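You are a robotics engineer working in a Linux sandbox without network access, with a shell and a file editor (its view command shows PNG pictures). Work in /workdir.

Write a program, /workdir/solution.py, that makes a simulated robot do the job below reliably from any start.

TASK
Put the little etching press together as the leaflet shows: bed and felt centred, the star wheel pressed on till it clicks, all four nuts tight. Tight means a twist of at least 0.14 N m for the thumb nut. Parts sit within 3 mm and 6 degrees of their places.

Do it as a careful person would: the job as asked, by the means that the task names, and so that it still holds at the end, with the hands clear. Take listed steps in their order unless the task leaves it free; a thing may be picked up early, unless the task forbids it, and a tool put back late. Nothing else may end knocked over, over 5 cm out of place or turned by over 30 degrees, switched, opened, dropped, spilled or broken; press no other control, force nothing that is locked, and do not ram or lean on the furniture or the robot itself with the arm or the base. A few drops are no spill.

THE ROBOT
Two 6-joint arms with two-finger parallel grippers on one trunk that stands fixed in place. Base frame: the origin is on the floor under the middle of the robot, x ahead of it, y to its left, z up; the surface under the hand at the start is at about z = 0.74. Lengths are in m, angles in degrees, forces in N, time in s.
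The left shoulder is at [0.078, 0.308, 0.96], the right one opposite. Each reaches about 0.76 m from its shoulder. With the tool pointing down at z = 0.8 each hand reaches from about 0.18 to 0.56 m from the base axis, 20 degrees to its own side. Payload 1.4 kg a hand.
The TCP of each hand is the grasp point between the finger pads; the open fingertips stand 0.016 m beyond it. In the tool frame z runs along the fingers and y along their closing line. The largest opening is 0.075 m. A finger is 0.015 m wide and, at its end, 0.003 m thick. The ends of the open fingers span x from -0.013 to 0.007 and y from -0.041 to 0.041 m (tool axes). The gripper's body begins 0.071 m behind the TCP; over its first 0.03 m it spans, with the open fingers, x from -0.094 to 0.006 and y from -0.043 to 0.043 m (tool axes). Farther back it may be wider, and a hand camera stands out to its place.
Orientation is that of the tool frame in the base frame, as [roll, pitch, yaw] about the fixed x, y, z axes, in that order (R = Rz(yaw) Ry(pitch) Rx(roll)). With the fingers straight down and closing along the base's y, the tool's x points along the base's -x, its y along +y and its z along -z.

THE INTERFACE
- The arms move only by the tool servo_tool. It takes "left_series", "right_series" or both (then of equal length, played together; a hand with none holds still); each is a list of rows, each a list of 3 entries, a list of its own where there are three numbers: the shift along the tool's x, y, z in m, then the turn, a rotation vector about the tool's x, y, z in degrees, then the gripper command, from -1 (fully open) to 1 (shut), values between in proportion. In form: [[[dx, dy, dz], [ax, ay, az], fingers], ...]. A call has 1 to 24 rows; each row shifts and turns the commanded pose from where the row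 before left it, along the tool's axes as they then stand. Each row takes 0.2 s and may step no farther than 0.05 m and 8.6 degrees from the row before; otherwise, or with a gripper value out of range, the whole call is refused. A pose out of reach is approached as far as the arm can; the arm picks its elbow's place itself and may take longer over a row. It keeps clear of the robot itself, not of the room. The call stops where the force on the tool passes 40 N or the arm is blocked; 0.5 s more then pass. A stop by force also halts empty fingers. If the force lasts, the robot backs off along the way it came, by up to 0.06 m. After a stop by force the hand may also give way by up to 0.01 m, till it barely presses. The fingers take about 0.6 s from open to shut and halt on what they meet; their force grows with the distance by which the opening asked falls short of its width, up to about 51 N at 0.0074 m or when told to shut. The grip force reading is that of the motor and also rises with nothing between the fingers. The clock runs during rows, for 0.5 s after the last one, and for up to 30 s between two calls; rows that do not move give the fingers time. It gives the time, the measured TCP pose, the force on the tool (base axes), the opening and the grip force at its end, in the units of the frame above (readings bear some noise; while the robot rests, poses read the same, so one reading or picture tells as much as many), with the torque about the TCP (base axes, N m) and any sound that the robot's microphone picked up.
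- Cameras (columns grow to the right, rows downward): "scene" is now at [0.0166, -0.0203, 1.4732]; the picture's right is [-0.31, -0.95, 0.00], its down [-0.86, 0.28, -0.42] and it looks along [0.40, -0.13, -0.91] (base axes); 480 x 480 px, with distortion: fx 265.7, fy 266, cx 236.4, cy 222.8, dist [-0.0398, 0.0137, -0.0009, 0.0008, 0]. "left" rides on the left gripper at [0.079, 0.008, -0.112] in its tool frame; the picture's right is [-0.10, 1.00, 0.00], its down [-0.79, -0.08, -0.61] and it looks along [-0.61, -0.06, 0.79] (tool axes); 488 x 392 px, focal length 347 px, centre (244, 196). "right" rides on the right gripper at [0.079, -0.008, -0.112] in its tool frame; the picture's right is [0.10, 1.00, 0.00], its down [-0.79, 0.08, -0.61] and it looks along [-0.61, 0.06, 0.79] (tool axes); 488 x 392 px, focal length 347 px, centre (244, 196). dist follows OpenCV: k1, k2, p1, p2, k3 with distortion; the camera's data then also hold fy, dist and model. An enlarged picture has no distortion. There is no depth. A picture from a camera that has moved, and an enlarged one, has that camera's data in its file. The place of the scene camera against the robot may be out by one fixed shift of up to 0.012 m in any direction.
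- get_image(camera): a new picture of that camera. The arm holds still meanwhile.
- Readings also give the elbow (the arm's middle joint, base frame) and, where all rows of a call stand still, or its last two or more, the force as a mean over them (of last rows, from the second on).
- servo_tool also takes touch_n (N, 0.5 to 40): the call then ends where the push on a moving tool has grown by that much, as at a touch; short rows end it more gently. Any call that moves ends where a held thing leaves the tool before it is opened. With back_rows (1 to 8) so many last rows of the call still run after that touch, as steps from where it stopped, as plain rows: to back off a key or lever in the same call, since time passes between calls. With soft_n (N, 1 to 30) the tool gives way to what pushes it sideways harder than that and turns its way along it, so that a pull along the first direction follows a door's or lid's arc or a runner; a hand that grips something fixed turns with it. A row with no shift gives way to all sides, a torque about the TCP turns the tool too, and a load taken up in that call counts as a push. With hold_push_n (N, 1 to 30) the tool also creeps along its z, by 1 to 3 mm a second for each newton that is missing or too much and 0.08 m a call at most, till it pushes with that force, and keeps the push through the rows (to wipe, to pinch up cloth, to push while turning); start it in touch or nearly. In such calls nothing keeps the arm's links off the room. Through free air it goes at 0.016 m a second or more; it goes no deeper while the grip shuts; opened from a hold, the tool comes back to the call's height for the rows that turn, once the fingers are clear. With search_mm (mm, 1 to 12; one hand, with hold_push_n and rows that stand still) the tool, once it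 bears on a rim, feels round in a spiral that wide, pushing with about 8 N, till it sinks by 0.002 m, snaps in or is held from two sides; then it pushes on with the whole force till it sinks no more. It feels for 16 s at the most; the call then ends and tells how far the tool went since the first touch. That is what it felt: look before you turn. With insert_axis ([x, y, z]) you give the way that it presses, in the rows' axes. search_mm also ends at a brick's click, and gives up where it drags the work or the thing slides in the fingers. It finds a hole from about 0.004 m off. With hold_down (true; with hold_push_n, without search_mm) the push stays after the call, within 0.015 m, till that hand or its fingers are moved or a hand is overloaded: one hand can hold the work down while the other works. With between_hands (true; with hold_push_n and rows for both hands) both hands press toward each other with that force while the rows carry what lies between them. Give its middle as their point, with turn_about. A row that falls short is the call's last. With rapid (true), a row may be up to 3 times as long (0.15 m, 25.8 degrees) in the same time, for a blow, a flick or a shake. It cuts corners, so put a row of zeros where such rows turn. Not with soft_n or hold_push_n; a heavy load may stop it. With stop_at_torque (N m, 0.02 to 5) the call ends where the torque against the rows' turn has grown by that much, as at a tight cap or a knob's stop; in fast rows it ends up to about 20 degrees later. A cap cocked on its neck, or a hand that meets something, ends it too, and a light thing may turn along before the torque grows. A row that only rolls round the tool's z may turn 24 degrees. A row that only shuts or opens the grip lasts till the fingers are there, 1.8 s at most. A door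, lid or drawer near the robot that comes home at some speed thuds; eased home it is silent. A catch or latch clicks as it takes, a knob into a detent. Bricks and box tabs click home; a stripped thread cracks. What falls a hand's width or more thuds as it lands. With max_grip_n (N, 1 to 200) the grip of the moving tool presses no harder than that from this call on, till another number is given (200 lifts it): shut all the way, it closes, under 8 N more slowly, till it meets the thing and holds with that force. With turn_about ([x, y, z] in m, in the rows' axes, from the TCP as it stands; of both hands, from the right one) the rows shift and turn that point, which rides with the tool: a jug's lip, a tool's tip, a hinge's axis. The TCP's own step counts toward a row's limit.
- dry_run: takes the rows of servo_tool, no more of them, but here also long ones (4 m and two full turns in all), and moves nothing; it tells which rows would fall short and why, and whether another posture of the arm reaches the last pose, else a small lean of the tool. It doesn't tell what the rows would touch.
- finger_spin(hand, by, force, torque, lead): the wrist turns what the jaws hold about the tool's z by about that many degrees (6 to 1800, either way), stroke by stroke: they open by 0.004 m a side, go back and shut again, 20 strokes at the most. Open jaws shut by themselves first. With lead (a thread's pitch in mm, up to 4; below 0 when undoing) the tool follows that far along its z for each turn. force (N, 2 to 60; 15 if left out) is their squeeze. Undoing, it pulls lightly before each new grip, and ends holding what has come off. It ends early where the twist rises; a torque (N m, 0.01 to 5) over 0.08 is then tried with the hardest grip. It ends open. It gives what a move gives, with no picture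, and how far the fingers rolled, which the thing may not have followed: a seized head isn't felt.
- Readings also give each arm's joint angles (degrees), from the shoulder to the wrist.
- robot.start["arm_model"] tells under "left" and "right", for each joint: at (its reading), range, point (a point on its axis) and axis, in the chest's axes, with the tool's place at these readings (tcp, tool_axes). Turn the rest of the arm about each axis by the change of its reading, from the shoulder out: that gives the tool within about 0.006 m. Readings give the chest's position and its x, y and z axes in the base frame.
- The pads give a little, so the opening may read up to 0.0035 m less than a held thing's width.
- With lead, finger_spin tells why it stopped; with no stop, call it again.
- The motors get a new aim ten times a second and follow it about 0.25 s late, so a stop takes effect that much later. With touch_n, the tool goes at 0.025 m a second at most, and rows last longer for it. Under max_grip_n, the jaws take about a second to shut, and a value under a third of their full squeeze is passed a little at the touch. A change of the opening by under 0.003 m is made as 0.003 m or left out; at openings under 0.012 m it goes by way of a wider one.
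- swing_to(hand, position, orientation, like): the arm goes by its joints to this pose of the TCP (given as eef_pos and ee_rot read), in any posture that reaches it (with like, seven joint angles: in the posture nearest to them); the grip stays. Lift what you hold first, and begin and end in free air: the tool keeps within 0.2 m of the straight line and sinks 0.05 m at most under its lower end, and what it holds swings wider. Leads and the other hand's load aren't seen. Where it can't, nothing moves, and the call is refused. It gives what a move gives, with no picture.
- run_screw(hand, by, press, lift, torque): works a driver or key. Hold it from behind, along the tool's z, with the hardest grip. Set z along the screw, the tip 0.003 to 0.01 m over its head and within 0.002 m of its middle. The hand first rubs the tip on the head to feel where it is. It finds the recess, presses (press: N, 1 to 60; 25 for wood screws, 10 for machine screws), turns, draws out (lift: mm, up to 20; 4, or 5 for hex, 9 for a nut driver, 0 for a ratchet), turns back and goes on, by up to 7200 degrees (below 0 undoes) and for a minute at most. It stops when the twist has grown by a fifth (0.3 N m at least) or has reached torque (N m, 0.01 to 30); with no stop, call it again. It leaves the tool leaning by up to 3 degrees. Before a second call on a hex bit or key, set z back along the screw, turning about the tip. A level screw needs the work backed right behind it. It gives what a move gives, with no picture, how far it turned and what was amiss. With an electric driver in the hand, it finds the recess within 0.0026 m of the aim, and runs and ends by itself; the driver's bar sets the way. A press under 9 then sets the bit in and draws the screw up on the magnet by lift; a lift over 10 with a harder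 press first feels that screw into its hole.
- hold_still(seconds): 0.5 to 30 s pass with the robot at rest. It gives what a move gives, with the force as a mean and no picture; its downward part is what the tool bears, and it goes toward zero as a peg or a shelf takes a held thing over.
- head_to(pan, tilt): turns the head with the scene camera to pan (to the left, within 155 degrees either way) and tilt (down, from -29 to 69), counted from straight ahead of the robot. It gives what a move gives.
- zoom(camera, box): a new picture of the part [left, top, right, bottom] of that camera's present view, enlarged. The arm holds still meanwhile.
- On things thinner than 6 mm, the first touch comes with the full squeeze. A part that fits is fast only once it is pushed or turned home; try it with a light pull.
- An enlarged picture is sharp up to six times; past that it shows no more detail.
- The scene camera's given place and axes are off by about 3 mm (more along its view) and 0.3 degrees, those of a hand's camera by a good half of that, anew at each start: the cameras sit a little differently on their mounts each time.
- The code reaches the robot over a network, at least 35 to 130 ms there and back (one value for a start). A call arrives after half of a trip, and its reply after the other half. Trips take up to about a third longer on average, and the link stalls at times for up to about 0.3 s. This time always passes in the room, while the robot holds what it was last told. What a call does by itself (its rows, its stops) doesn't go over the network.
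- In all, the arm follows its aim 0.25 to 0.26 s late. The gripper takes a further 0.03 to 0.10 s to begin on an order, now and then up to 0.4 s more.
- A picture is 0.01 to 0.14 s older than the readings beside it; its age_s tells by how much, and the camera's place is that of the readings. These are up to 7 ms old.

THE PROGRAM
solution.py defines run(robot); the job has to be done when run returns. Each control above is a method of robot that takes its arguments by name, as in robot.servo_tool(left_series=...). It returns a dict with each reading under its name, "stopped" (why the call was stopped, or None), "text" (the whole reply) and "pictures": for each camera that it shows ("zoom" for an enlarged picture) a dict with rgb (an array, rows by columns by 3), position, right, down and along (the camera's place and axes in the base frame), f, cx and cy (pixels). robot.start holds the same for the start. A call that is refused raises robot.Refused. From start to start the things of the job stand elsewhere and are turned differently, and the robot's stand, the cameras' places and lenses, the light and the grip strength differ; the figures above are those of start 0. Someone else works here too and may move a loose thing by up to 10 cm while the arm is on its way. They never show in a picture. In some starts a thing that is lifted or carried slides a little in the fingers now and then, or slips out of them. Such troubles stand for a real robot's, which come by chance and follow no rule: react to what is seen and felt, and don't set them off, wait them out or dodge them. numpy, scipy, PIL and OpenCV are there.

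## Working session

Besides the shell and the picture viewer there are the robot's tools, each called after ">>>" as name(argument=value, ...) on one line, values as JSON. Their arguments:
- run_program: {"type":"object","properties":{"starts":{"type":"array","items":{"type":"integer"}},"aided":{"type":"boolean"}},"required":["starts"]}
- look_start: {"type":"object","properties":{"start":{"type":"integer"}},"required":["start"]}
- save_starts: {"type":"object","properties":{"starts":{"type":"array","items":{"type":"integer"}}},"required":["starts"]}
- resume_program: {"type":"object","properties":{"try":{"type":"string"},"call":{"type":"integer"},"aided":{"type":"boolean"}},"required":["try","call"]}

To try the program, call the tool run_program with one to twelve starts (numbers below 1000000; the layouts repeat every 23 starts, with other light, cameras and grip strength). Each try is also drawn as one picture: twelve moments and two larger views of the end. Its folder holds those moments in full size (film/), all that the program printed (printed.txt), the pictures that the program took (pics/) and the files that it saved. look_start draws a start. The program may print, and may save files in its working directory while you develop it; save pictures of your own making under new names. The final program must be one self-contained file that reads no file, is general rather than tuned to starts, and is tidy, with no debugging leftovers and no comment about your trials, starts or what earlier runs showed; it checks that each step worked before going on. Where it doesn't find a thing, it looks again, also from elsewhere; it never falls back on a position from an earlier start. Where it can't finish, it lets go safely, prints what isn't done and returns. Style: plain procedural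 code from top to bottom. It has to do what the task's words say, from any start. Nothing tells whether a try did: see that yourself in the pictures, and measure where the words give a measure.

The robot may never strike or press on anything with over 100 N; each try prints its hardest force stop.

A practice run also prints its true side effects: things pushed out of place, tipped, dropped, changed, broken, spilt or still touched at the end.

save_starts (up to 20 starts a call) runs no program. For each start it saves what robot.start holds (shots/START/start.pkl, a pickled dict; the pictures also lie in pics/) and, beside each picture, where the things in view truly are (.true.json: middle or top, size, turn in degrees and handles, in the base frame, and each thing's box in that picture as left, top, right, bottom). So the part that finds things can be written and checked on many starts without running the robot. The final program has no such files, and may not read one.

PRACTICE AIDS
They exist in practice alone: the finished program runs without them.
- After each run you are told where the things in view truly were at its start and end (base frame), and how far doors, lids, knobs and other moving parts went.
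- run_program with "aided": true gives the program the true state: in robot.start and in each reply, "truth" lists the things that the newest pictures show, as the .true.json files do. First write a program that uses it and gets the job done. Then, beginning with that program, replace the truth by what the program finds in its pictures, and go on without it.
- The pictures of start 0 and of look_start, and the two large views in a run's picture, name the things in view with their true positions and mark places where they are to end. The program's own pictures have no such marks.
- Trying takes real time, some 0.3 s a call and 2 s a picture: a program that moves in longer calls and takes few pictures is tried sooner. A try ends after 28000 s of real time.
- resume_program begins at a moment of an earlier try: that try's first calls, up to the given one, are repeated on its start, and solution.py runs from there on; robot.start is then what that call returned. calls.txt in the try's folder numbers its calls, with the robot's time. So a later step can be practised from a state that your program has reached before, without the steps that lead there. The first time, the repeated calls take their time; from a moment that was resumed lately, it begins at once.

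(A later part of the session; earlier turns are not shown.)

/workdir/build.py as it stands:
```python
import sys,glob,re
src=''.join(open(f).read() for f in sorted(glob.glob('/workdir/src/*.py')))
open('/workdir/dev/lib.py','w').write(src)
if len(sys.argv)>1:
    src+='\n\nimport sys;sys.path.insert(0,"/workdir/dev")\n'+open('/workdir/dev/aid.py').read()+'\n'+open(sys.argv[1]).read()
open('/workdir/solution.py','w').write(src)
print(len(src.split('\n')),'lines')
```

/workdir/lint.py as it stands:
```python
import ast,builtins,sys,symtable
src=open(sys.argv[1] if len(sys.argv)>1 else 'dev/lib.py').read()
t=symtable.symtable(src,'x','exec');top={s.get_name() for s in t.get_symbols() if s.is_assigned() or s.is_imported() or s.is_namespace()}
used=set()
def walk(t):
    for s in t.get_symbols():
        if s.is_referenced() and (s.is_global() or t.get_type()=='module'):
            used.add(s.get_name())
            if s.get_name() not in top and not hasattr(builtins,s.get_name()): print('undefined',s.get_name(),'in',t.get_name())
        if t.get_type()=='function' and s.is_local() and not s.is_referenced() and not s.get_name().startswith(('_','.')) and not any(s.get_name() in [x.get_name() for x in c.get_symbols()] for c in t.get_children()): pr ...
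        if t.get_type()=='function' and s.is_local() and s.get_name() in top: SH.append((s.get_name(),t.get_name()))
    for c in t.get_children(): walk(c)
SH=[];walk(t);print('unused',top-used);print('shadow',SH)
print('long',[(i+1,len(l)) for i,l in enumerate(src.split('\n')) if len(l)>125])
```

```bash
cd /workdir; cat dev/plan.py; cat dev/off.py; cat dev/ck.py; cat dev/aid.py
```

```text
from off import *
from col import truth_pose
import json,glob
def truths(s):
    T={}
    for f in glob.glob(f'/workdir/shots/{s}/pics/*.true.json'):
        d=json.load(open(f))
        for t in (d if isinstance(d,list) else d.get('things',d)): T[t['name'],tuple(t['centre'])]=t
    return list(T.values())
STAND={0:(0,0)}
for v,ks in {(0,50):(1,5,12),(50,50):(7,17),(50,100):(13,),(100,100):(6,8,10,14),(100,150):(2,),(150,150):(16,),(100,200):(4,9,11,15,18),(100,250):(3,19)}.items():
    for k in ks: STAND[k]=v
NOM=dict(base=[(420,-150,744,0)],cheek=[(555,60,749,90),(555,170,749,90)],guide=[(400,28,756,90),(400,80,756,90)],drive=[(382,-327,764,-90)],wheel=[(335,-480,749,45)],bed=[(552,-415,762,90)],felt=[(470,-440,759.5,90)],top=[(385,-389,764,90)],block=[(381,218,763,144),(395,140,763,90)],bridge=[(475,60,762,90),(475,170,762,90)],nut=[(297,223,756,0),(295,171,756,0),(438,120,756,0),(330,60,756,0)])
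def scene(s):
    reset();st=pickle.load(open('/workdir/shots/0/start.pkl','rb'))
    class R: start=st
    wake(R)
    for a in world.arms:
        a.read=solve(a,shift([200,500*a.side,1010])@pointing(40*a.side,10));a.tool=forward(a,a.read)
    d=np.r_[STAND[s],0];world.d=d
    for c in ((440,110),(445,-410)): world.boards.append(add_body(shift(np.r_[c,TABLE]+d),six(1,1),shape=make_shape([box(-150,150,-120,120,0,9)],4)))
    world.fixtures.append(Record(shape=make_shape([box(630,1000,-420,30,740,1020)],50),T=shift(d),on=None,found=True))
    world.rim=np.array([[245,-900,740],[245,700,740],[1000,700,740],[1000,-900,740.]])+d;world.table=ConvexHull(world.rim[:,:2]).equations
    ts=truths(s);guessed=[]
    for k,noms in NOM.items():
        mine=[t for t in ts if NAMES.get(t['name'])==k];poses=[]
        for t in mine:
            T=truth_pose(t)
            if k in('block','nut') and t['tilt']>20: T=grounded(SHAPES[k],T@turn(X,90))
            poses.append(T)
        for n in sorted(noms,key=lambda n:-min([norm(spot(T)-n[:3]-d) for T in poses],default=0)):
            if len(poses)<len(noms): poses.append(shift(n[:3]+d)@turn(Z,n[3]));guessed.append(k)
        for T in poses: world.parts.append(add_body(T,six(1,1),kind=k,shape=SHAPES[k],found=True,seated=False,number=None,sought=False));world.base=world.parts[0]
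    world.base=world.parts[0];world.racks=[(p.shape,where(p)) for p in world.parts if p.kind in RACKED];return guessed
def sim(s):
    g=scene(s);t0=time.time();o=[f'{P6(where(world.base))[[0,1,5]]}']
    places=stances();costs=job_costs(places);best=cheapest(costs,3);o.append('best '+' '.join(f'{P6(places[i])[[0,1,5]]}{costs[i]:.0f}' for i in best))
    for _ in range(5):
        goals=better_stances(places,costs)
        if not len(goals): break
        for goal in goals:
            if carry_picks(straight_path(goal)): world.base.T=goal;o.append(f'MOVE{P6(goal)[[0,1,5]]}');break
        else:
            lib.clear_and_haul=lambda pk,path,sw:(setattr(world.base,'T',path[-1]),o.append(f'PULL{pk[0].arm.name[0]}{P6(path[-1])[[0,1,5]]}'))
            if not pull_nearer(): o.append('NOCARRY');break
    o.append(f'J{job_costs(where(world.base)[None])[0]:.0f}')
    for kind in SEATS:
      while open_seats(kind):
        n=open_seats(kind)[0];loose=[p for p in parts_of(kind) if not p.seated]
        if kind=='wheel': o.append(f"strays {[p.kind for p in blockers(where(world.base)[None],True)]}")
        c=sorted([(c,p) for p in loose for c in direct_picks(p,n,where(p))[:4]],key=lambda x:x[0].cost);p=loose[0];q=None
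        for c0,p0 in c:
            q=seat_plan(c0.arm,p0,n,c0.square,c0.width)
            if q: p=p0;o.append(f"{kind} {c0.arm.name[0]}{c0.cost:.0f}"+(f" d{q.drop:.0f}" if q.drop else ''));break
        if not q:
            pl=free_places(p,shunned_by_base());ow=onward_costs(p,pl,where(world.base));c1=detour_picks(p,pl,ow) if len(pl) else [];o.append(f"{kind} {'NOSEAT ' if c else ''}VIA({len(pl)},{ow.min():.0f}) "+(f"{c1[0].arm.name[0]}{c1[0].cost:.0f}" if c1 else 'NONE'))
            if not c1 and kind in RAISED and getattr(p,'drawn',0)<2:
                h=min(hooks(p),key=lambda h:h.cost,default=None);p.drawn=getattr(p,'drawn',0)+1
                if h: o.append(f'HOOK {h.arm.name[0]}{h.cost:.0f} lean{angle_between(h.tools[0,:3,2],-Z):.0f} end{h.tools[0,0,3]:.0f} turn{yaw_of(h.swing):.0f}');p.T=p.T@h.swing;continue
        p.T=SEATS[kind][n];p.on=world.base;p.seated=True;p.number=n
    print(s,STAND[s],'guessed',g,' | '.join(o),f'{time.time()-t0:.0f}s\n',flush=True)
if __name__=='__main__':
    for a in sys.argv[1:]: sim(int(a))
from lib import *
exec(open('/workdir/dev/aid.py').read())
import lib
def reset():
    world.cov=np.zeros((0,0))
    for k in ('bodies','parts','fixtures','boards','arms'): setattr(world,k,[])
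    world.base=None
def load(s,run='009'):
    st,tiles,truth,reply,wide=pickle.load(open(f'/workdir/runs/{run}_start{s}/cap.pkl','rb'))
    reset()
    class R: start=st
    wake(R);note_reply(reply)
    T={}
    for tl in truth:
        for t in tl or []: T[(t['name'],tuple(t['centre']))]=t
    return tiles,list(T.values()),wide
def mosaic(tiles,f=1200):
    spans=np.array([[(np.array(c)-[t['cx'],t['cy']])/t['f']*f for c in ([0,0],t['rgb'].shape[1::-1])] for t in tiles])
    low=np.floor(spans[:,0].min(0));size=np.ceil(spans[:,1].max(0)-low).astype(int)
    rgb=np.zeros((size[1],size[0],3),np.uint8)
    for t,(a,b) in zip(tiles,spans-low):
        k=f/t['f'];i,j=np.ceil(a+2).astype(int),np.floor(b-2).astype(int)
        M=np.array([[k,0,0],[0,k,0]]);M[:,2]=a-i+0.5*k-0.5
        rgb[i[1]:j[1],i[0]:j[0]]=cv2.warpAffine(t['rgb'],M,tuple(map(int,j-i)),flags=cv2.INTER_CUBIC,borderMode=cv2.BORDER_REPLICATE)
    return make_view(world.scene,rgb,f,-low)
if __name__=='__main__':
    ims=[]
    for s in (3,16):
        tiles,truth,wide=load(s);v=mosaic(tiles);print(v.size,[round(t['f']) for t in tiles],[t['name'] for t in truth]);ims.append(cv2.resize(v.rgb,None,fx=.65,fy=.65,interpolation=cv2.INTER_AREA))
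    sheet(ims,'/tmp/a.png',1)
from off import *
def ck(run,n):
    import glob
    d=glob.glob(f'/workdir/runs/{run}*')[0]
    world.__dict__.update(Up(open(f'{d}/ck_{int(n):04d}.pkl','rb')).load())
    world.phantoms=[]
import pickle,time,os,sys
np.set_printoptions(precision=2,suppress=True,linewidth=200)
NAMES={'press base':'base','side cheek':'cheek','guide roller':'guide','long drive roller':'drive','star wheel':'wheel','press bed':'bed','press felt':'felt','black top roller':'top','pressure block':'block','bridge bar':'bridge','thumb nut':'nut'}
def draw(view,shape,T,things=(),k=1.0,img=None,col=(255,0,255)):
    if img is None: img=cv2.resize(view.rgb,None,fx=k,fy=k,interpolation=cv2.INTER_CUBIC)
    for u,v in edge_samples(shape,T,view,where(view.camera),things).uv*k-0.5: cv2.circle(img,(int(u*16),int(v*16)),8,col,-1,cv2.LINE_AA,4)
    return img
def sheet(ims,f,cols=2):
    h=max(i.shape[0] for i in ims);w=max(i.shape[1] for i in ims);M=np.zeros((h*((len(ims)+cols-1)//cols),w*cols,3),np.uint8)
    for k,i in enumerate(ims): M[k//cols*h:k//cols*h+i.shape[0],k%cols*w:k%cols*w+i.shape[1]]=i
    cv2.imwrite(f,M[...,::-1])

# ---- development logging
world.shots=[];world.calls=0
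def log(*a):
    print(f"[{world.calls} t{world.now:.0f}]",*a,flush=True)
world.now=0;world.truth={}
class Spy:
    def __init__(s,r): s.r=r;s.start=r.start;s.Refused=r.Refused
    def __getattr__(s,n):
        def f(**k):
            r=getattr(s.r,n)(**k);world.calls+=1;world.now=r.get('time',world.now)
            for t in r.get('truth') or []: world.truth[t['name'],t.get('id',tuple(np.round(t['centre'],2)))]=t
            if r.get('truth'): world.newest=r['truth']
            if r.get('stopped'): log('  STOP',n,r['stopped'].split('; the commanded')[0].replace('the force on the tool changed by as much as was asked','touch'))
            keys=('right joints allow','left joints allow','time:','left_','right_','chest','head pan','stopped')
            extra=[l for l in r['text'].split('\n') if l.strip() and not l.startswith(keys)]
            if n!='zoom' and extra: log('  TEXT',n,' | '.join(extra)[:400])
            return r
        return f
def snap(view,name,parts=None,k=None):
    img=None;k=k or 1.0
    img=cv2.resize(view.rgb,None,fx=k,fy=k,interpolation=cv2.INTER_CUBIC)
    for p in parts or [p for p in world.parts if p.found]:
        if (apply(inverse(where(view.camera))@where(p),p.shape.corners)[:,2]>20).all(): draw(view,p.shape,where(p),screens(p,view),k,img)
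    cv2.putText(img,name,(4,16),0,.55,(255,255,0),2)
    cv2.imwrite(f'v_{world.calls:04d}_{name.replace(" ","_")}.jpg',img[...,::-1],[1,88])
def off_truth(p):
    c=spot(where(p),(p.shape.low+p.shape.high)/2);ts=[t for t in getattr(world,'newest',[]) if NAMES.get(t['name'])==p.kind]
    if not ts: return ''
    return min((c-np.array(t['centre'])*1000 for t in ts),key=norm).round(1)
if 'sight' in globals() and __name__!='off' and 'lib' not in sys.modules:
    _sight=sight
    def sight(part,view,*a,**k):
        before=where(part);ok=_sight(part,view,*a,**k);f=part.last
        log('   see',view.camera.name,part.kind,ok,f'{f.score:.2f} n{f.amount:.0f}',f's{f.surprise:.1f} {f.step.round(1)}' if f.score else '',off_truth(part))
        return ok
    _look=look
    def look(camera,parts,*a,**k):
        r=_look(camera,parts,*a,**k);snap(world.view,camera.name+' '+parts[-1].kind,parts);return r
    _slide=slide
    def slide(arm,goal,*a,**k):
        r=_slide(arm,goal,*a,**k);log('   slide',arm.name,'miss',between(arm.tool,goal).round(1),'F',arm.force);return r

class Pk(pickle.Pickler):
    def persistent_id(s,o):
        if o is Record: return 'R'
        if isinstance(o,Spy): return 'robot'
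        if o is getattr(world,'view',0) or o is getattr(world,'overview',0): return 'none'
        for k,v in SHAPES.items():
            if o is v: return k
    def reducer_override(s,o):
        if isinstance(o,Record): return (Record,(),o.__dict__)
        return NotImplemented
class Up(pickle.Unpickler):
    def persistent_load(s,k): return Record if k=='R' else None if k in('robot','none') else SHAPES[k]
def save(name=''):
    with open(f'ck_{world.calls:04d}.pkl','wb') as f: Pk(f).dump(world.__dict__)
    log('checkpoint',name)
def restore(robot):
    if not os.path.exists('/workdir/dev/resume.txt') or robot.start['time']==0: return False
    t,n=open('/workdir/dev/resume.txt').read().split()
    world.__dict__.update(Up(open(f'/workdir/runs/{t}/ck_{int(n):04d}.pkl','rb')).load());world.robot=Spy(robot);world.calls0=world.calls
    log('restored',robot.start['time']);return True
def traced(name,show=None):
    f=globals()[name]
    def g(*a,**k):
        t0=time.process_time();r=f(*a,**k)
        log(name,show(r,*a,**k) if show else r,f'cpu{time.process_time()-t0:.0f}' if time.process_time()-t0>3 else '');return r
    globals()[name]=g
def P6(T): return between(np.eye(4),T).round(0)
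if 'sight' in globals() and __name__!='off' and 'lib' not in sys.modules:
    traced('better_stances',lambda r,*k:f'{[P6(T)[[0,1,5]] for T in r[:2]]}')
    traced('grip',lambda r,p,c:f'{p.kind} {c.arm.name} {r} cost {c.cost:.1f} open {c.arm.opening:.1f} hold {P6(c.hold)} lean {angle_between(c.arm.tool[:3,2],-Z):.0f}')
    traced('lower',lambda r,a,p,*k:f'{r} drop {p.drop} miss {seat_miss(a.load,p.seat).round(1)}')
    traced('line_up',lambda r,a,s,*h:f'miss {seat_miss(a.load,s).round(1)}')
    traced('together',lambda r,A,H,p,*k:f'n {len(p)} {r} '+str([(between(a.tool,p[-1]@h).round(1),a.force) for a,h in zip(A,H)]))
    traced('haul',lambda r,c,p:f'miss {between(where(world.base),p[-1]).round(1)}')
    traced('put_down',lambda r,a,T:f'{P6(T)}')
    traced('release',lambda r,a,p:f'{p.number} '+str([(q.kind,seat_miss(q,SEATS[q.kind][q.number]).round(1)) for q in mounted() if q is world.latest]));traced('follow_base',lambda r,v:f'{r} {P6(world.base.T)}')
    _lg=let_go
    def let_go(a,*k): world.latest=a.load;_lg(a,*k)
    traced('draw_nearer',lambda r,p:f'{r} {P6(where(p))}');traced('set_aside',lambda r,p,*k:f'{r} {p.kind}');traced('register',lambda r,p,v,f:f'{p.kind} q{f.quality:.2f} {P6(where(p))}');traced('push_in',lambda r,a,*k,**kk:f'{r and r[:60]} {k} F {a.force} T {a.torque} miss {seat_miss(a.load,world.seat_now).round(1)}')
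    traced('measure',lambda r,p,s,c:(setattr(world,'seat_now',s),f'{r} {p.kind} miss {seat_miss(p,s).round(1)} in hand {P6(p.T) if is_arm(p.on) else ""}')[1])
    traced('arrive',lambda r,a,g,u:f'{between(a.tool,g).round(1)}');traced('hold_down',lambda r,a,s:f'{r} F {a.force}')
    _nr=note_reply;world.wrench=[]
    def note_reply(reply):
        r=_nr(reply)
        world.wrench.append((world.calls,bool(reply['stopped']),[(solve(a,a.aim),a.read.copy(),a.force,a.torque) for a in world.arms]))
        return r
```

```bash
cd /workdir; python3 build.py dev/x_go.py; python3 lint.py | head -30; cd dev; (timeout 560 python3 plan.py 0 1 7 13 6 > /tmp/p1.txt 2>&1 &); timeout 560 python3 plan.py 2 16 4 15 9 3 > /tmp/p2.txt 2>&1; cat /tmp/p1.txt /tmp/p2.txt
```

```text
3230 lines
unused local c in genexpr
unused local key in gather
unused local close in gap
unused local inner in gripper_shape
unused local weights in gravity_load
unused local frames in limbs
unused local screws in sway
unused local part in screens
unused local view in screens
unused local prior in fit
unused local view in floor_seen
unused local uv in floor_seen
unused local least in blobs
unused local labels in blobs
unused local stats in blobs
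unused local yaws in guesses
unused local in_front in unexplained
unused local colours in search
unused local arm in carried
unused local without in obstacles
unused local height in raised
unused local inward in raised
unused local out in raised
unused local top in route
unused local up in route
unused local level in route
unused local shares in nearest_on
unused local first in servo
unused local kind in parts_of
unused local count in note_red_mark
0 (0, 0) guessed ['nut', 'nut'] [ 382. -158.   -4.] | best [356. -80.   0.]83 [ 356. -100.    0.]89 [ 362. -100.  -15.]90 | MOVE[356. -80.   0.] | J83 | cheek l1 | cheek l3 | guide r8 | guide l5 | drive r17 d38 | strays [] | wheel r6 | bed r19 d2 | felt r10 | top r3 | block r1 | block l3 | bridge l8 | bridge l9 | nut r5 d6 | nut l8 d6 | nut l5 d6 | nut l8 d6 112s

1 (0, 50) guessed ['nut', 'nut'] [ 460. -133. -164.] | best [356. -30.   0.]79 [356. -50.   0.]81 [356. -70.   0.]83 | MOVE[ 362.  -70. -165.] | J96 | cheek l3 | cheek l1 | guide l5 | guide r11 | drive r29 d38 | strays [] | wheel r21 | bed r5 | felt r11 | top r3 | block l2 | block l2 | bridge l9 | bridge l8 | nut r4 d6 | nut l5 d6 | nut l11 d6 | nut l6 d6 17s

7 (50, 50) guessed ['nut', 'nut'] [ 506. -112.   97.] | best [410. -50.  15.]109 [404. -30.   0.]109 [404. -50.   0.]110 | MOVE[410. -50.  15.] | J109 | cheek l1 | cheek l3 | guide l14 | guide l5 | drive r17 d38 | strays [] | wheel r8 | bed r20 d2 | felt r14 | top r3 | block l2 | block l21 d6 | bridge l8 | bridge l9 | nut l8 d6 | nut r8 d6 | nut l5 d6 | nut l11 d6 14s

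13 (50, 100) guessed ['nut', 'nut'] [535. -55. -80.] | best [410. -10.  15.]93 [404.  10.   0.]97 [410. -30.  15.]97 | MOVE[410. -10.  15.] | J93 | cheek l1 | cheek l2 | guide l14 | guide l5 | drive r17 d38 | strays [] | wheel r6 | bed r33 d2 | felt r17 | top r3 | block l2 | block l3 | bridge l8 | bridge VIA(724,8) NONE | HOOK l42 lean10 end-25 turn-15 | bridge VIA(724,8) NONE | HOOK l42 lean10 end25 turn15 | bridge VIA(724,8) NONE | nut l6 d6 | nut r9 d6 | nut l5 d6 | nut l8 d6 24s

6 (100, 100) guessed ['nut', 'nut'] [539. -57. -84.] | best [ 422.  -40. -105.]128 [464. -20.  30.]132 [ 452.  -40. -105.]132 | MOVE[ 422.  -40. -105.] | J128 | cheek l3 | cheek l3 | guide l14 | guide l6 | drive r17 d38 | strays [] | wheel r19 | bed VIA(74,11) NONE | HOOK r17 lean40 end-86 turn25 | bed r12 d2 | felt r19 | top r3 | block l6 | block l2 | bridge l17 | bridge l17 | nut l8 d6 | nut l8 d6 | nut l11 d6 | nut VIA(560,5) l22 21s

2 (100, 150) guessed ['nut', 'nut'] [561.  10.  54.] | best [464.  50.  15.]113 [464.  30.  15.]114 [ 422.   10. -105.]115 | MOVE[464.  50.  15.] | J113 | cheek l3 | cheek l3 | guide l15 | guide l5 | drive r17 d38 | strays [] | wheel r6 | bed VIA(74,17) NONE | HOOK r17 lean40 end86 turn-25 | bed VIA(74,17) r45 | felt r29 | top r4 d3 | block l2 | block l3 | bridge l10 | bridge l11 | nut l6 d6 | nut l11 d6 | nut l5 d6 | nut l8 d6 115s

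16 (150, 150) guessed ['top', 'nut'] [548.  50.   7.] | best [ 476.   10. -105.]160 [512.  30.  30.]160 [ 476.  -10. -105.]162 | NOCARRY | J230 | cheek l5 | cheek VIA(160,5) l9 | guide VIA(190,5) NONE | guide l9 | drive r20 d30 | strays [] | wheel r10 | bed VIA(22,17) NONE | HOOK r37 lean50 end86 turn-25 | bed VIA(22,17) NONE | felt VIA(70,40) NONE | HOOK r21 lean30 end56 turn-25 | felt r17 | top r6 d6 | block l3 | block l5 | bridge l19 | bridge VIA(434,18) l30 | nut l13 d6 | nut l18 d6 | nut l9 d6 | nut VIA(429,12) l22 30s

4 (100, 200) guessed ['nut', 'nut'] [ 582.   60. -132.] | best [464.  80.  30.]100 [ 422.   60. -105.]101 [464. 100.  15.]102 | MOVE[ 422.   60. -105.] | J101 | cheek l3 | cheek l3 | guide l9 | guide l5 | drive r17 d38 | strays [] | wheel r18 | bed VIA(82,10) NONE | HOOK r17 lean40 end86 turn-25 | bed VIA(82,10) NONE | felt r17 | top r4 d3 | block l2 | block l1 | bridge l10 | bridge l8 | nut l8 d6 | nut l5 d6 | nut l8 d6 | nut l5 d6 17s

15 (100, 200) guessed ['nut', 'nut'] [ 577.   11. -169.] | best [464.  70.  30.]100 [464.  90.  15.]103 [464.  70.  15.]103 | PULLl[ 489.   31. -169.] | MOVE[422.  50. -75.] | J108 | cheek l3 | cheek l3 | guide l14 | guide l5 | drive r17 d38 | strays [] | wheel VIA(212,15) r41 | bed VIA(74,11) NONE | HOOK r16 lean40 end86 turn-25 | bed r25 d2 | felt r12 | top r3 | block l2 | block l2 | bridge l10 | bridge l11 | nut l8 d6 | nut l5 d6 | nut l5 d6 | nut l5 d6 18s

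9 (100, 200) guessed ['nut', 'nut'] [552.  27.  90.] | best [464.  70.  30.]106 [ 422.   50. -105.]107 [464.  50.  30.]108 | MOVE[464.  70.  30.] | J106 | cheek l3 | cheek l3 | guide l12 | guide l5 | drive r17 d38 | strays [] | wheel r9 | bed VIA(56,11) NONE | HOOK r17 lean40 end86 turn-25 | bed VIA(56,11) NONE | HOOK r37 lean50 end-86 turn15 | bed VIA(56,11) NONE | felt r19 | top r4 d3 | block l2 | block l3 | bridge l10 | bridge l12 | nut l5 d6 | nut l11 d6 | nut l5 d6 | nut VIA(532,7) l14 21s

3 (100, 250) guessed ['top', 'nut'] [512. 103. -76.] | best [464. 100.  30.]121 [464.  80.  30.]122 [458. 100.  45.]122 | MOVE[ 452.  100. -105.] | J126 | cheek l3 | cheek l3 | guide l8 | guide l5 | drive r18 d38 | strays [] | wheel r15 | bed VIA(74,11) NONE | HOOK r17 lean40 end86 turn-25 | bed VIA(74,11) NONE | felt r17 | top r5 d6 | block l4 d3 | block l22 d6 | bridge l12 | bridge l8 | nut l8 d6 | nut l5 d6 | nut VIA(538,5) l19 | nut VIA(536,5) l18 24s
```

```bash
cd /workdir; cat src/87_fasten.py src/90_job.py
```

```text
# ---------------------------------------------------------------- the wheel and the nuts

NUT_WIDTH, NUT_OPENING, PITCH = 23.2, 32.0, 1.0

# The twists (N m) beyond the joints' own drag from which a nut counts as snug and as tight, and the most to give it.
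SNUG, TIGHT, MOST_TWIST = 0.08, 0.2, 0.5


def hold_down(arm, aims):
    """Press the base onto the table with an empty hand, clear of the other one's aims; False if it cannot get there."""
    B, second = where(world.base), shapes_of(other(arm)) + [(gripper_shape(22), T) for T in aims]
    costs = brace_costs(arm, B) + crowding(inverse(B) @ other(arm).tool[None])[:, 0] / 2
    some = cheapest(costs, 60)
    tools = B @ braces().tools[some]
    shapes = [(gripper_shape(0), tools)] + limbs(arm, solve(arm, tools))[1:]
    room = np.min([clearance(shape, poses, second, 30) for shape, poses in shapes], axis=0)
    for i in cheapest(np.where(room > 8, costs[some] + (30 - room) / 3, np.inf), 1):
        set_fingers(arm, 0, max_grip_n=15)
        travel(arm, lifted(tools[i], 40))
        look(arm.camera, [world.base] + parts_of('cheek'))
        for height in (25, 7):
            steer(arm, lifted(where(world.base) @ braces().tools[some[i]], height), 1.5)
        slide(arm, lifted(arm.tool, -10), 3, touch_n=8)
        servo([(arm, [arm.aim] * 8)], hold_push_n=25, hold_down=True)
        return True
    return False


def press(arm, most):
    """Push the wheel along its shaft, harder and harder until it clicks, and ease off again.

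    Each joint is given its share of the push, so that the soft wrist keeps its angles and the wheel stays straight.
    """
    wrist, start, trim = STIFFNESS < 1, arm.read, np.zeros(6)
    for push in np.arange(6, most + 1, 4):
        trim += 0.8 * (start - arm.read)
        aim = np.where(wrist, start + trim, arm.read) + push * push_lead(arm, arm.read, where(world.base))
        poses = in_rows(arm, [forward(arm, aim)])
        stopped = servo([(arm, poses + poses[-1:] * 2)])
        log('press', push, stopped, 'F', arm.force, 'T', arm.torque, 'moved', (arm.read - start).round(1), 'lead', (aim - arm.read).round(1), between(forward(arm, start), forward(arm, arm.read)).round(1))
        if stopped or world.clicked or norm(spot(forward(arm, arm.read)) - spot(forward(arm, start))) > 25:
            break
    slack = np.where(wrist, start, arm.read - 0.3 * push * push_lead(arm, arm.read, where(world.base)))
    servo([(arm, in_rows(arm, forward(arm, np.linspace(solve(arm, arm.aim), slack, 10)[1:])))])


def press_home(arm, seat):
    """Press the wheel on until it clicks, with the other hand holding the base down if a light push does not do."""
    for most in (16, 42, 42):
        if world.clicked:
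            return
        lead = push_lead(arm, arm.read, where(world.base))
        aims = forward(arm, true_joints(arm) + np.array([[12], [24], [36]]) * lead)
        braced = most > 20 and hold_down(other(arm), aims)
        before = arm.tool
        press(arm, most)
        moved = between(before, arm.tool) * [1, 1, 0, 0, 0, 1]
        if braced:
            relax(other(arm))
            withdraw(other(arm))
            park(other(arm))
        if norm(moved[:2]) > 9:
            world.base.T = flat(nudge(before, moved) @ inverse(before) @ world.base.T)
        loosen(world.base, six((2 + norm(moved[:2]) / 4, 0.01), (0.01, 1 + abs(moved[5]))))
        after_contact(arm, seat)


def press_again(wheel):
    """Take hold of the wheel on its shaft and press it home."""
    B, T = where(world.base), where(wheel)
    options = [pick for arm in world.arms for pick in picks(arm, wheel, T, grasps('wheel').costs, 100)]
    costs = np.array([pick.own + work_cost(pick.arm, 'wheel', B, inverse(B) @ T @ pick.hold[None])[0] for pick in options])
    for i in cheapest(costs, 1):
        if grip(wheel, options[i]):
            wheel.seated, seat = False, SEATS['wheel'][0] @ symmetries('wheel', True)
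            seat = seat[(seat[:, :3, :3] * (inverse(B) @ T)[:3, :3]).sum((1, 2)).argmax()]
            press_home(options[i].arm, seat)
            release(options[i].arm, Record(seat=seat, number=0))


def round_rod(number, tool, angles):
    """The poses of a tool that turns a nut down its rod by these angles."""
    axis = where(world.base) @ SEATS['nut'][number]
    return axis @ shift(-PITCH / 360 * angles[:, None] * Z) @ turn(Z, -angles) @ inverse(axis) @ tool


def start_thread(arm, number):
    """Turn the nut in the hand onto its rod, and try with a light pull whether its thread has caught."""
    tools = round_rod(number, lifted(arm.tool, -1), np.arange(1, 21) * 7.5)
    free = np.minimum(leeway(arm, tools), leeway(arm, lifted(tools, 25))) > 3
    free &= room_along(arm, solve(arm, tools), 3, False) > 1
    follow(arm, tools[:max(np.r_[free, False].argmin(), 6)])
    relax(arm)
    before, aim = arm.tool, arm.aim
    slide(arm, lifted(before, 9), 3, touch_n=9)
    rise = spot(arm.tool, PINCH)[2] - spot(before, PINCH)[2]
    log('pull', round(rise, 1), arm.force, between(before, arm.tool).round(1))
    if rise < 4.5:
        servo([(arm, in_rows(arm, [aim]))])
    return rise < 4.5


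def stroke_for(nut):
    """The best stroke on a nut: the arm, its tool's first pose in the base's frame and the angle."""
    way, B, best = ways('nut', nut.number), where(world.base), Record(cost=np.inf)
    options = list(itertools.product(world.arms, (30, 60, 90, 120, 150)))
    costs = np.array([work_cost(arm, 'nut', B, way.tools, angle) + 500 / angle for arm, angle in options])
    costs += grasps('nut').costs[way.index] + way.costs / 2
    for k in np.argsort(costs.min(1)):
        arm, angle = options[k]
        for i in cheapest(costs[k], 150):
            if costs[k, i] < best.cost - 0.5:
                tools = B @ about_rod(way.tools[i], np.arange(0, angle + 1, 15))
                room = room_cost(tools, np.full(len(tools), NUT_WIDTH + 2), obstacles(arm, [nut]), [10 * Z]).max()
                best = min(best, Record(cost=costs[k, i] + room, arm=arm, tool=way.tools[i], angle=angle),
                           key=lambda stroke: stroke.cost)
    if best.cost == np.inf:
        raise Trouble('no way to turn a nut')
    return best


def nut_height(nut):
    return height_over(nut, SEATS['nut'][nut.number])


def at_nut(nut, stroke, angles=0.0):
    """The poses of the tool, so far into a stroke, at a nut as it is seen now."""
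    return where(world.base) @ shift(spot(nut.T) - spot(SEATS['nut'][nut.number])) @ about_rod(stroke.tool, angles)


def reach_nut(nut, stroke):
    """Bring the open fingers round a nut on its rod."""
    arm, seat = stroke.arm, SEATS['nut'][nut.number]
    use(arm)
    set_fingers(arm, NUT_OPENING)
    travel(arm, hover_above(arm, at_nut(nut, stroke), NUT_OPENING))
    if not measure(nut, seat, [arm.camera]):
        if not second_look(arm, nut, seat):
            unseat(nut)
            nut.found = False
            raise Trouble('a nut has gone from its rod')
        travel(arm, hover_above(arm, at_nut(nut, stroke), NUT_OPENING))
    steer(arm, lifted(at_nut(nut, stroke), 17), 1.5, 1)
    look(arm.camera, [nut])
    steer(arm, lifted(at_nut(nut, stroke), 14), 1.2)
    if feel_toward(arm, at_nut(nut, stroke), 3):
        raise Trouble('the fingers do not get round a nut')


def note_twist(nut, twist):
    """Take in the twist read after a turn; while the nut is still high on its rod, that is the joints' drag."""
    if nut_height(nut) > 5:
        nut.drags.append(twist)
    twist -= np.clip(np.median(nut.drags or [0.09]), 0.03, 0.25)
    nut.twist, nut.tight = twist, min(nut.twist, twist) > TIGHT


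def turn_nut(nut, stroke, enough):
    """Grip a nut and turn it, in smaller steps as its twist grows, till the stroke ends or that is enough."""
    arm, turned = stroke.arm, 0
    steer(arm, at_nut(nut, stroke), 1.5, 1)
    start, lead = arm.tool, between(forward(arm, arm.read), arm.aim)
    arm.fingers = 1.0
    while turned < stroke.angle and not (turned and enough(nut)):
        step = 8 if nut.twist > TIGHT else 15 if nut.twist > SNUG else 30 if nut_height(nut) < 4.2 else 150
        goal = min(turned + step, stroke.angle)
        tools = round_rod(nut.number, start, np.linspace(turned, goal, int((goal - turned) / 7.6) + 2)[1:])
        stopped = follow(arm, tools, lead, max_grip_n=32, stop_at_torque=MOST_TWIST)
        miss = between(tools[-1], arm.tool)
        log('stroke', nut.number, 'STOP' if stopped else '-', goal, arm.torque, arm.force, f'open {arm.opening:.1f}', miss.round(1), f'h {nut_height(nut):.2f}')
        if arm.opening < NUT_WIDTH - 4 or norm(miss[:3]) > 8 and not stopped or stopped and 'torque' not in stopped:
            set_fingers(arm, NUT_OPENING)
            raise Trouble('a stroke on a nut went astray')
        note_twist(nut, MOST_TWIST if stopped else arm.torque[2])
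        turned = goal - max(miss[5], 0) * bool(stopped)
        if stopped:
            break
    nut.T = nudge(nut.T, -turned * np.r_[PITCH / 360 * Z, Z])
    loosen(nut, six((0.1, 0.3), (0.3, 8)))
    return turned


def is_down(nut):
    return nut_height(nut) < 3.2 or nut_height(nut) < 5 and nut.twist > SNUG


def is_tight(nut):
    return nut.tight


def screw(number, enough):
    """Turn the nut on a rod, stroke by stroke, until that is enough."""
    mount('nut')
    nut = next(nut for nut in parts_of('nut') if nut.number == number)
    stroke = stroke_for(nut)
    arm, nut.tight = stroke.arm, False
    reach_nut(nut, stroke)
    for count in range(3000 // stroke.angle):
        turned = turn_nut(nut, stroke, enough)
        if enough(nut):
            break
        arm.fingers = fingers_for(NUT_OPENING)
        follow(arm, at_nut(nut, stroke, np.linspace(turned, 0, int(turned / 8) + 2)))
        if count % 2 == 0:
            look(arm.camera, [nut])
    relax(arm)
    set_fingers(arm, NUT_OPENING)
    withdraw(arm)
    if not enough(nut):
        raise Trouble('a nut turns without coming down')


def off_centre():
    """How far the bed and the felt are from the middle of the press, in the base's axes."""
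    return np.array([spot(part.T) * [1, 1, 0] for part in mounted() if part.kind in LAYERS])


def watch_bed(moved, mm):
    """Allow for the bed and the felt having moved by about so much, give or take so many mm along the press."""
    for part in mounted():
        if part.kind in LAYERS:
            part.T = shift(moved * [1, 1, 0]) @ part.T
            loosen(part, np.array([1, 0.3, 0.05, 0.05, 0.05, 0.2]) * mm)


def slide_bed(bed, pick):
    """Take the bed by its sides, and slide it to the middle by sight."""
    arm = pick.arm
    if not reach_for(bed, pick):
        return
    set_fingers(arm, 0, max_grip_n=25)
    moved, stopped = 0 * Z, None
    for _ in range(8):
        watch_bed(moved, 1.5)
        measure(bed, SEATS['bed'][0], [arm.camera, world.scene])
        miss, axes, before = -off_centre().mean(0), where(world.base)[:3, :3], spot(arm.tool)
        if norm(miss) < 0.7 or stopped:
            break
        stopped = slide(arm, shift(axes @ miss) @ arm.tool, 1, touch_n=14)
        moved = axes.T @ (spot(arm.tool) - before)
    relax(arm)
    set_fingers(arm, pick.width + 9)
    withdraw(arm)


def centre_bed(within):
    """Look whether the bed and the felt are still in the middle, and slide them back there if not."""
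    bed = parts_of('bed')[0]
    for count in range(4):
        watch_bed(0 * Z, 2)
        for arm in world.arms:
            park(arm)
        measure(bed, SEATS['bed'][0], [world.scene])
        any(second_look(arm, bed, SEATS['bed'][0]) for arm in world.arms[::1 if spot(where(bed))[1] > 0 else -1])
        log('centre', off_centre().round(1).tolist())
        if norm(off_centre()).max() < within or norm(off_centre().mean(0)) < 0.8 or count == 3:
            return
        options = [pick for arm in world.arms for pick in picks(arm, bed, where(bed), grasps('bed').costs)]
        if not options:
            raise Trouble('no way to take hold of the bed')
        slide_bed(bed, min(options, key=lambda pick: pick.cost))


# ---------------------------------------------------------------- the job

def free_hands():
    """Put down what the hands hold, and take them out of the way."""
    for arm in world.arms:
        if room_along(arm, true_joints(arm)[None])[0] < 12:
            withdraw(arm)
        if arm.load:
            stow(arm)
        park(arm)


def attempt(step, *arguments, tries=6):
    """Run a step, and after each trouble free the hands and run it again; False if it never gets through."""
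    for count in range(tries):
        try:
            if count:
                free_hands()
            step(*arguments)
            return True
        except Exception as trouble:
            print('Trouble:', trouble)
    return False


def set_down(arm):
    """Lower a load that finds no better place until it bears on something, and leave it there."""
    feel_toward(arm, lifted(arm.tool, TABLE - apply(where(arm.load), arm.load.shape.corners)[:, 2].min()), 4)
    let_go(arm, None)
    withdraw(arm)


def undone():
    """What is not done, in words."""
    left = [f'a {kind} is not in its place' for kind in SEATS if open_seats(kind)]
    left += ['the wheel has not clicked'] * (not world.clicked)
    left += [f'the {kind} is not in the middle' for kind, off in zip(LAYERS, off_centre()) if norm(off) > 3]
    return left + ['a nut is not tight' for nut in parts_of('nut') if not nut.tight]


def run(robot):
    wake(robot)
    list_parts()
    if attempt(get_ready, tries=3):
        attempt(place_base, tries=4)
        if all(attempt(mount, kind) for kind in SEATS):
            for number in range(len(RODS)):
                attempt(screw, number, is_down)
            attempt(centre_bed, 1.6, tries=3)
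            for number in 2 * list(range(len(RODS))):
                attempt(screw, number, is_tight)
            attempt(centre_bed, 2.5, tries=2)
    if not attempt(free_hands, tries=3):
        for arm in world.arms:
            if arm.load:
                attempt(set_down, arm, tries=1)
    print('Not done: ' + '; '.join(undone()) if undone() else 'The press is put together.')
```

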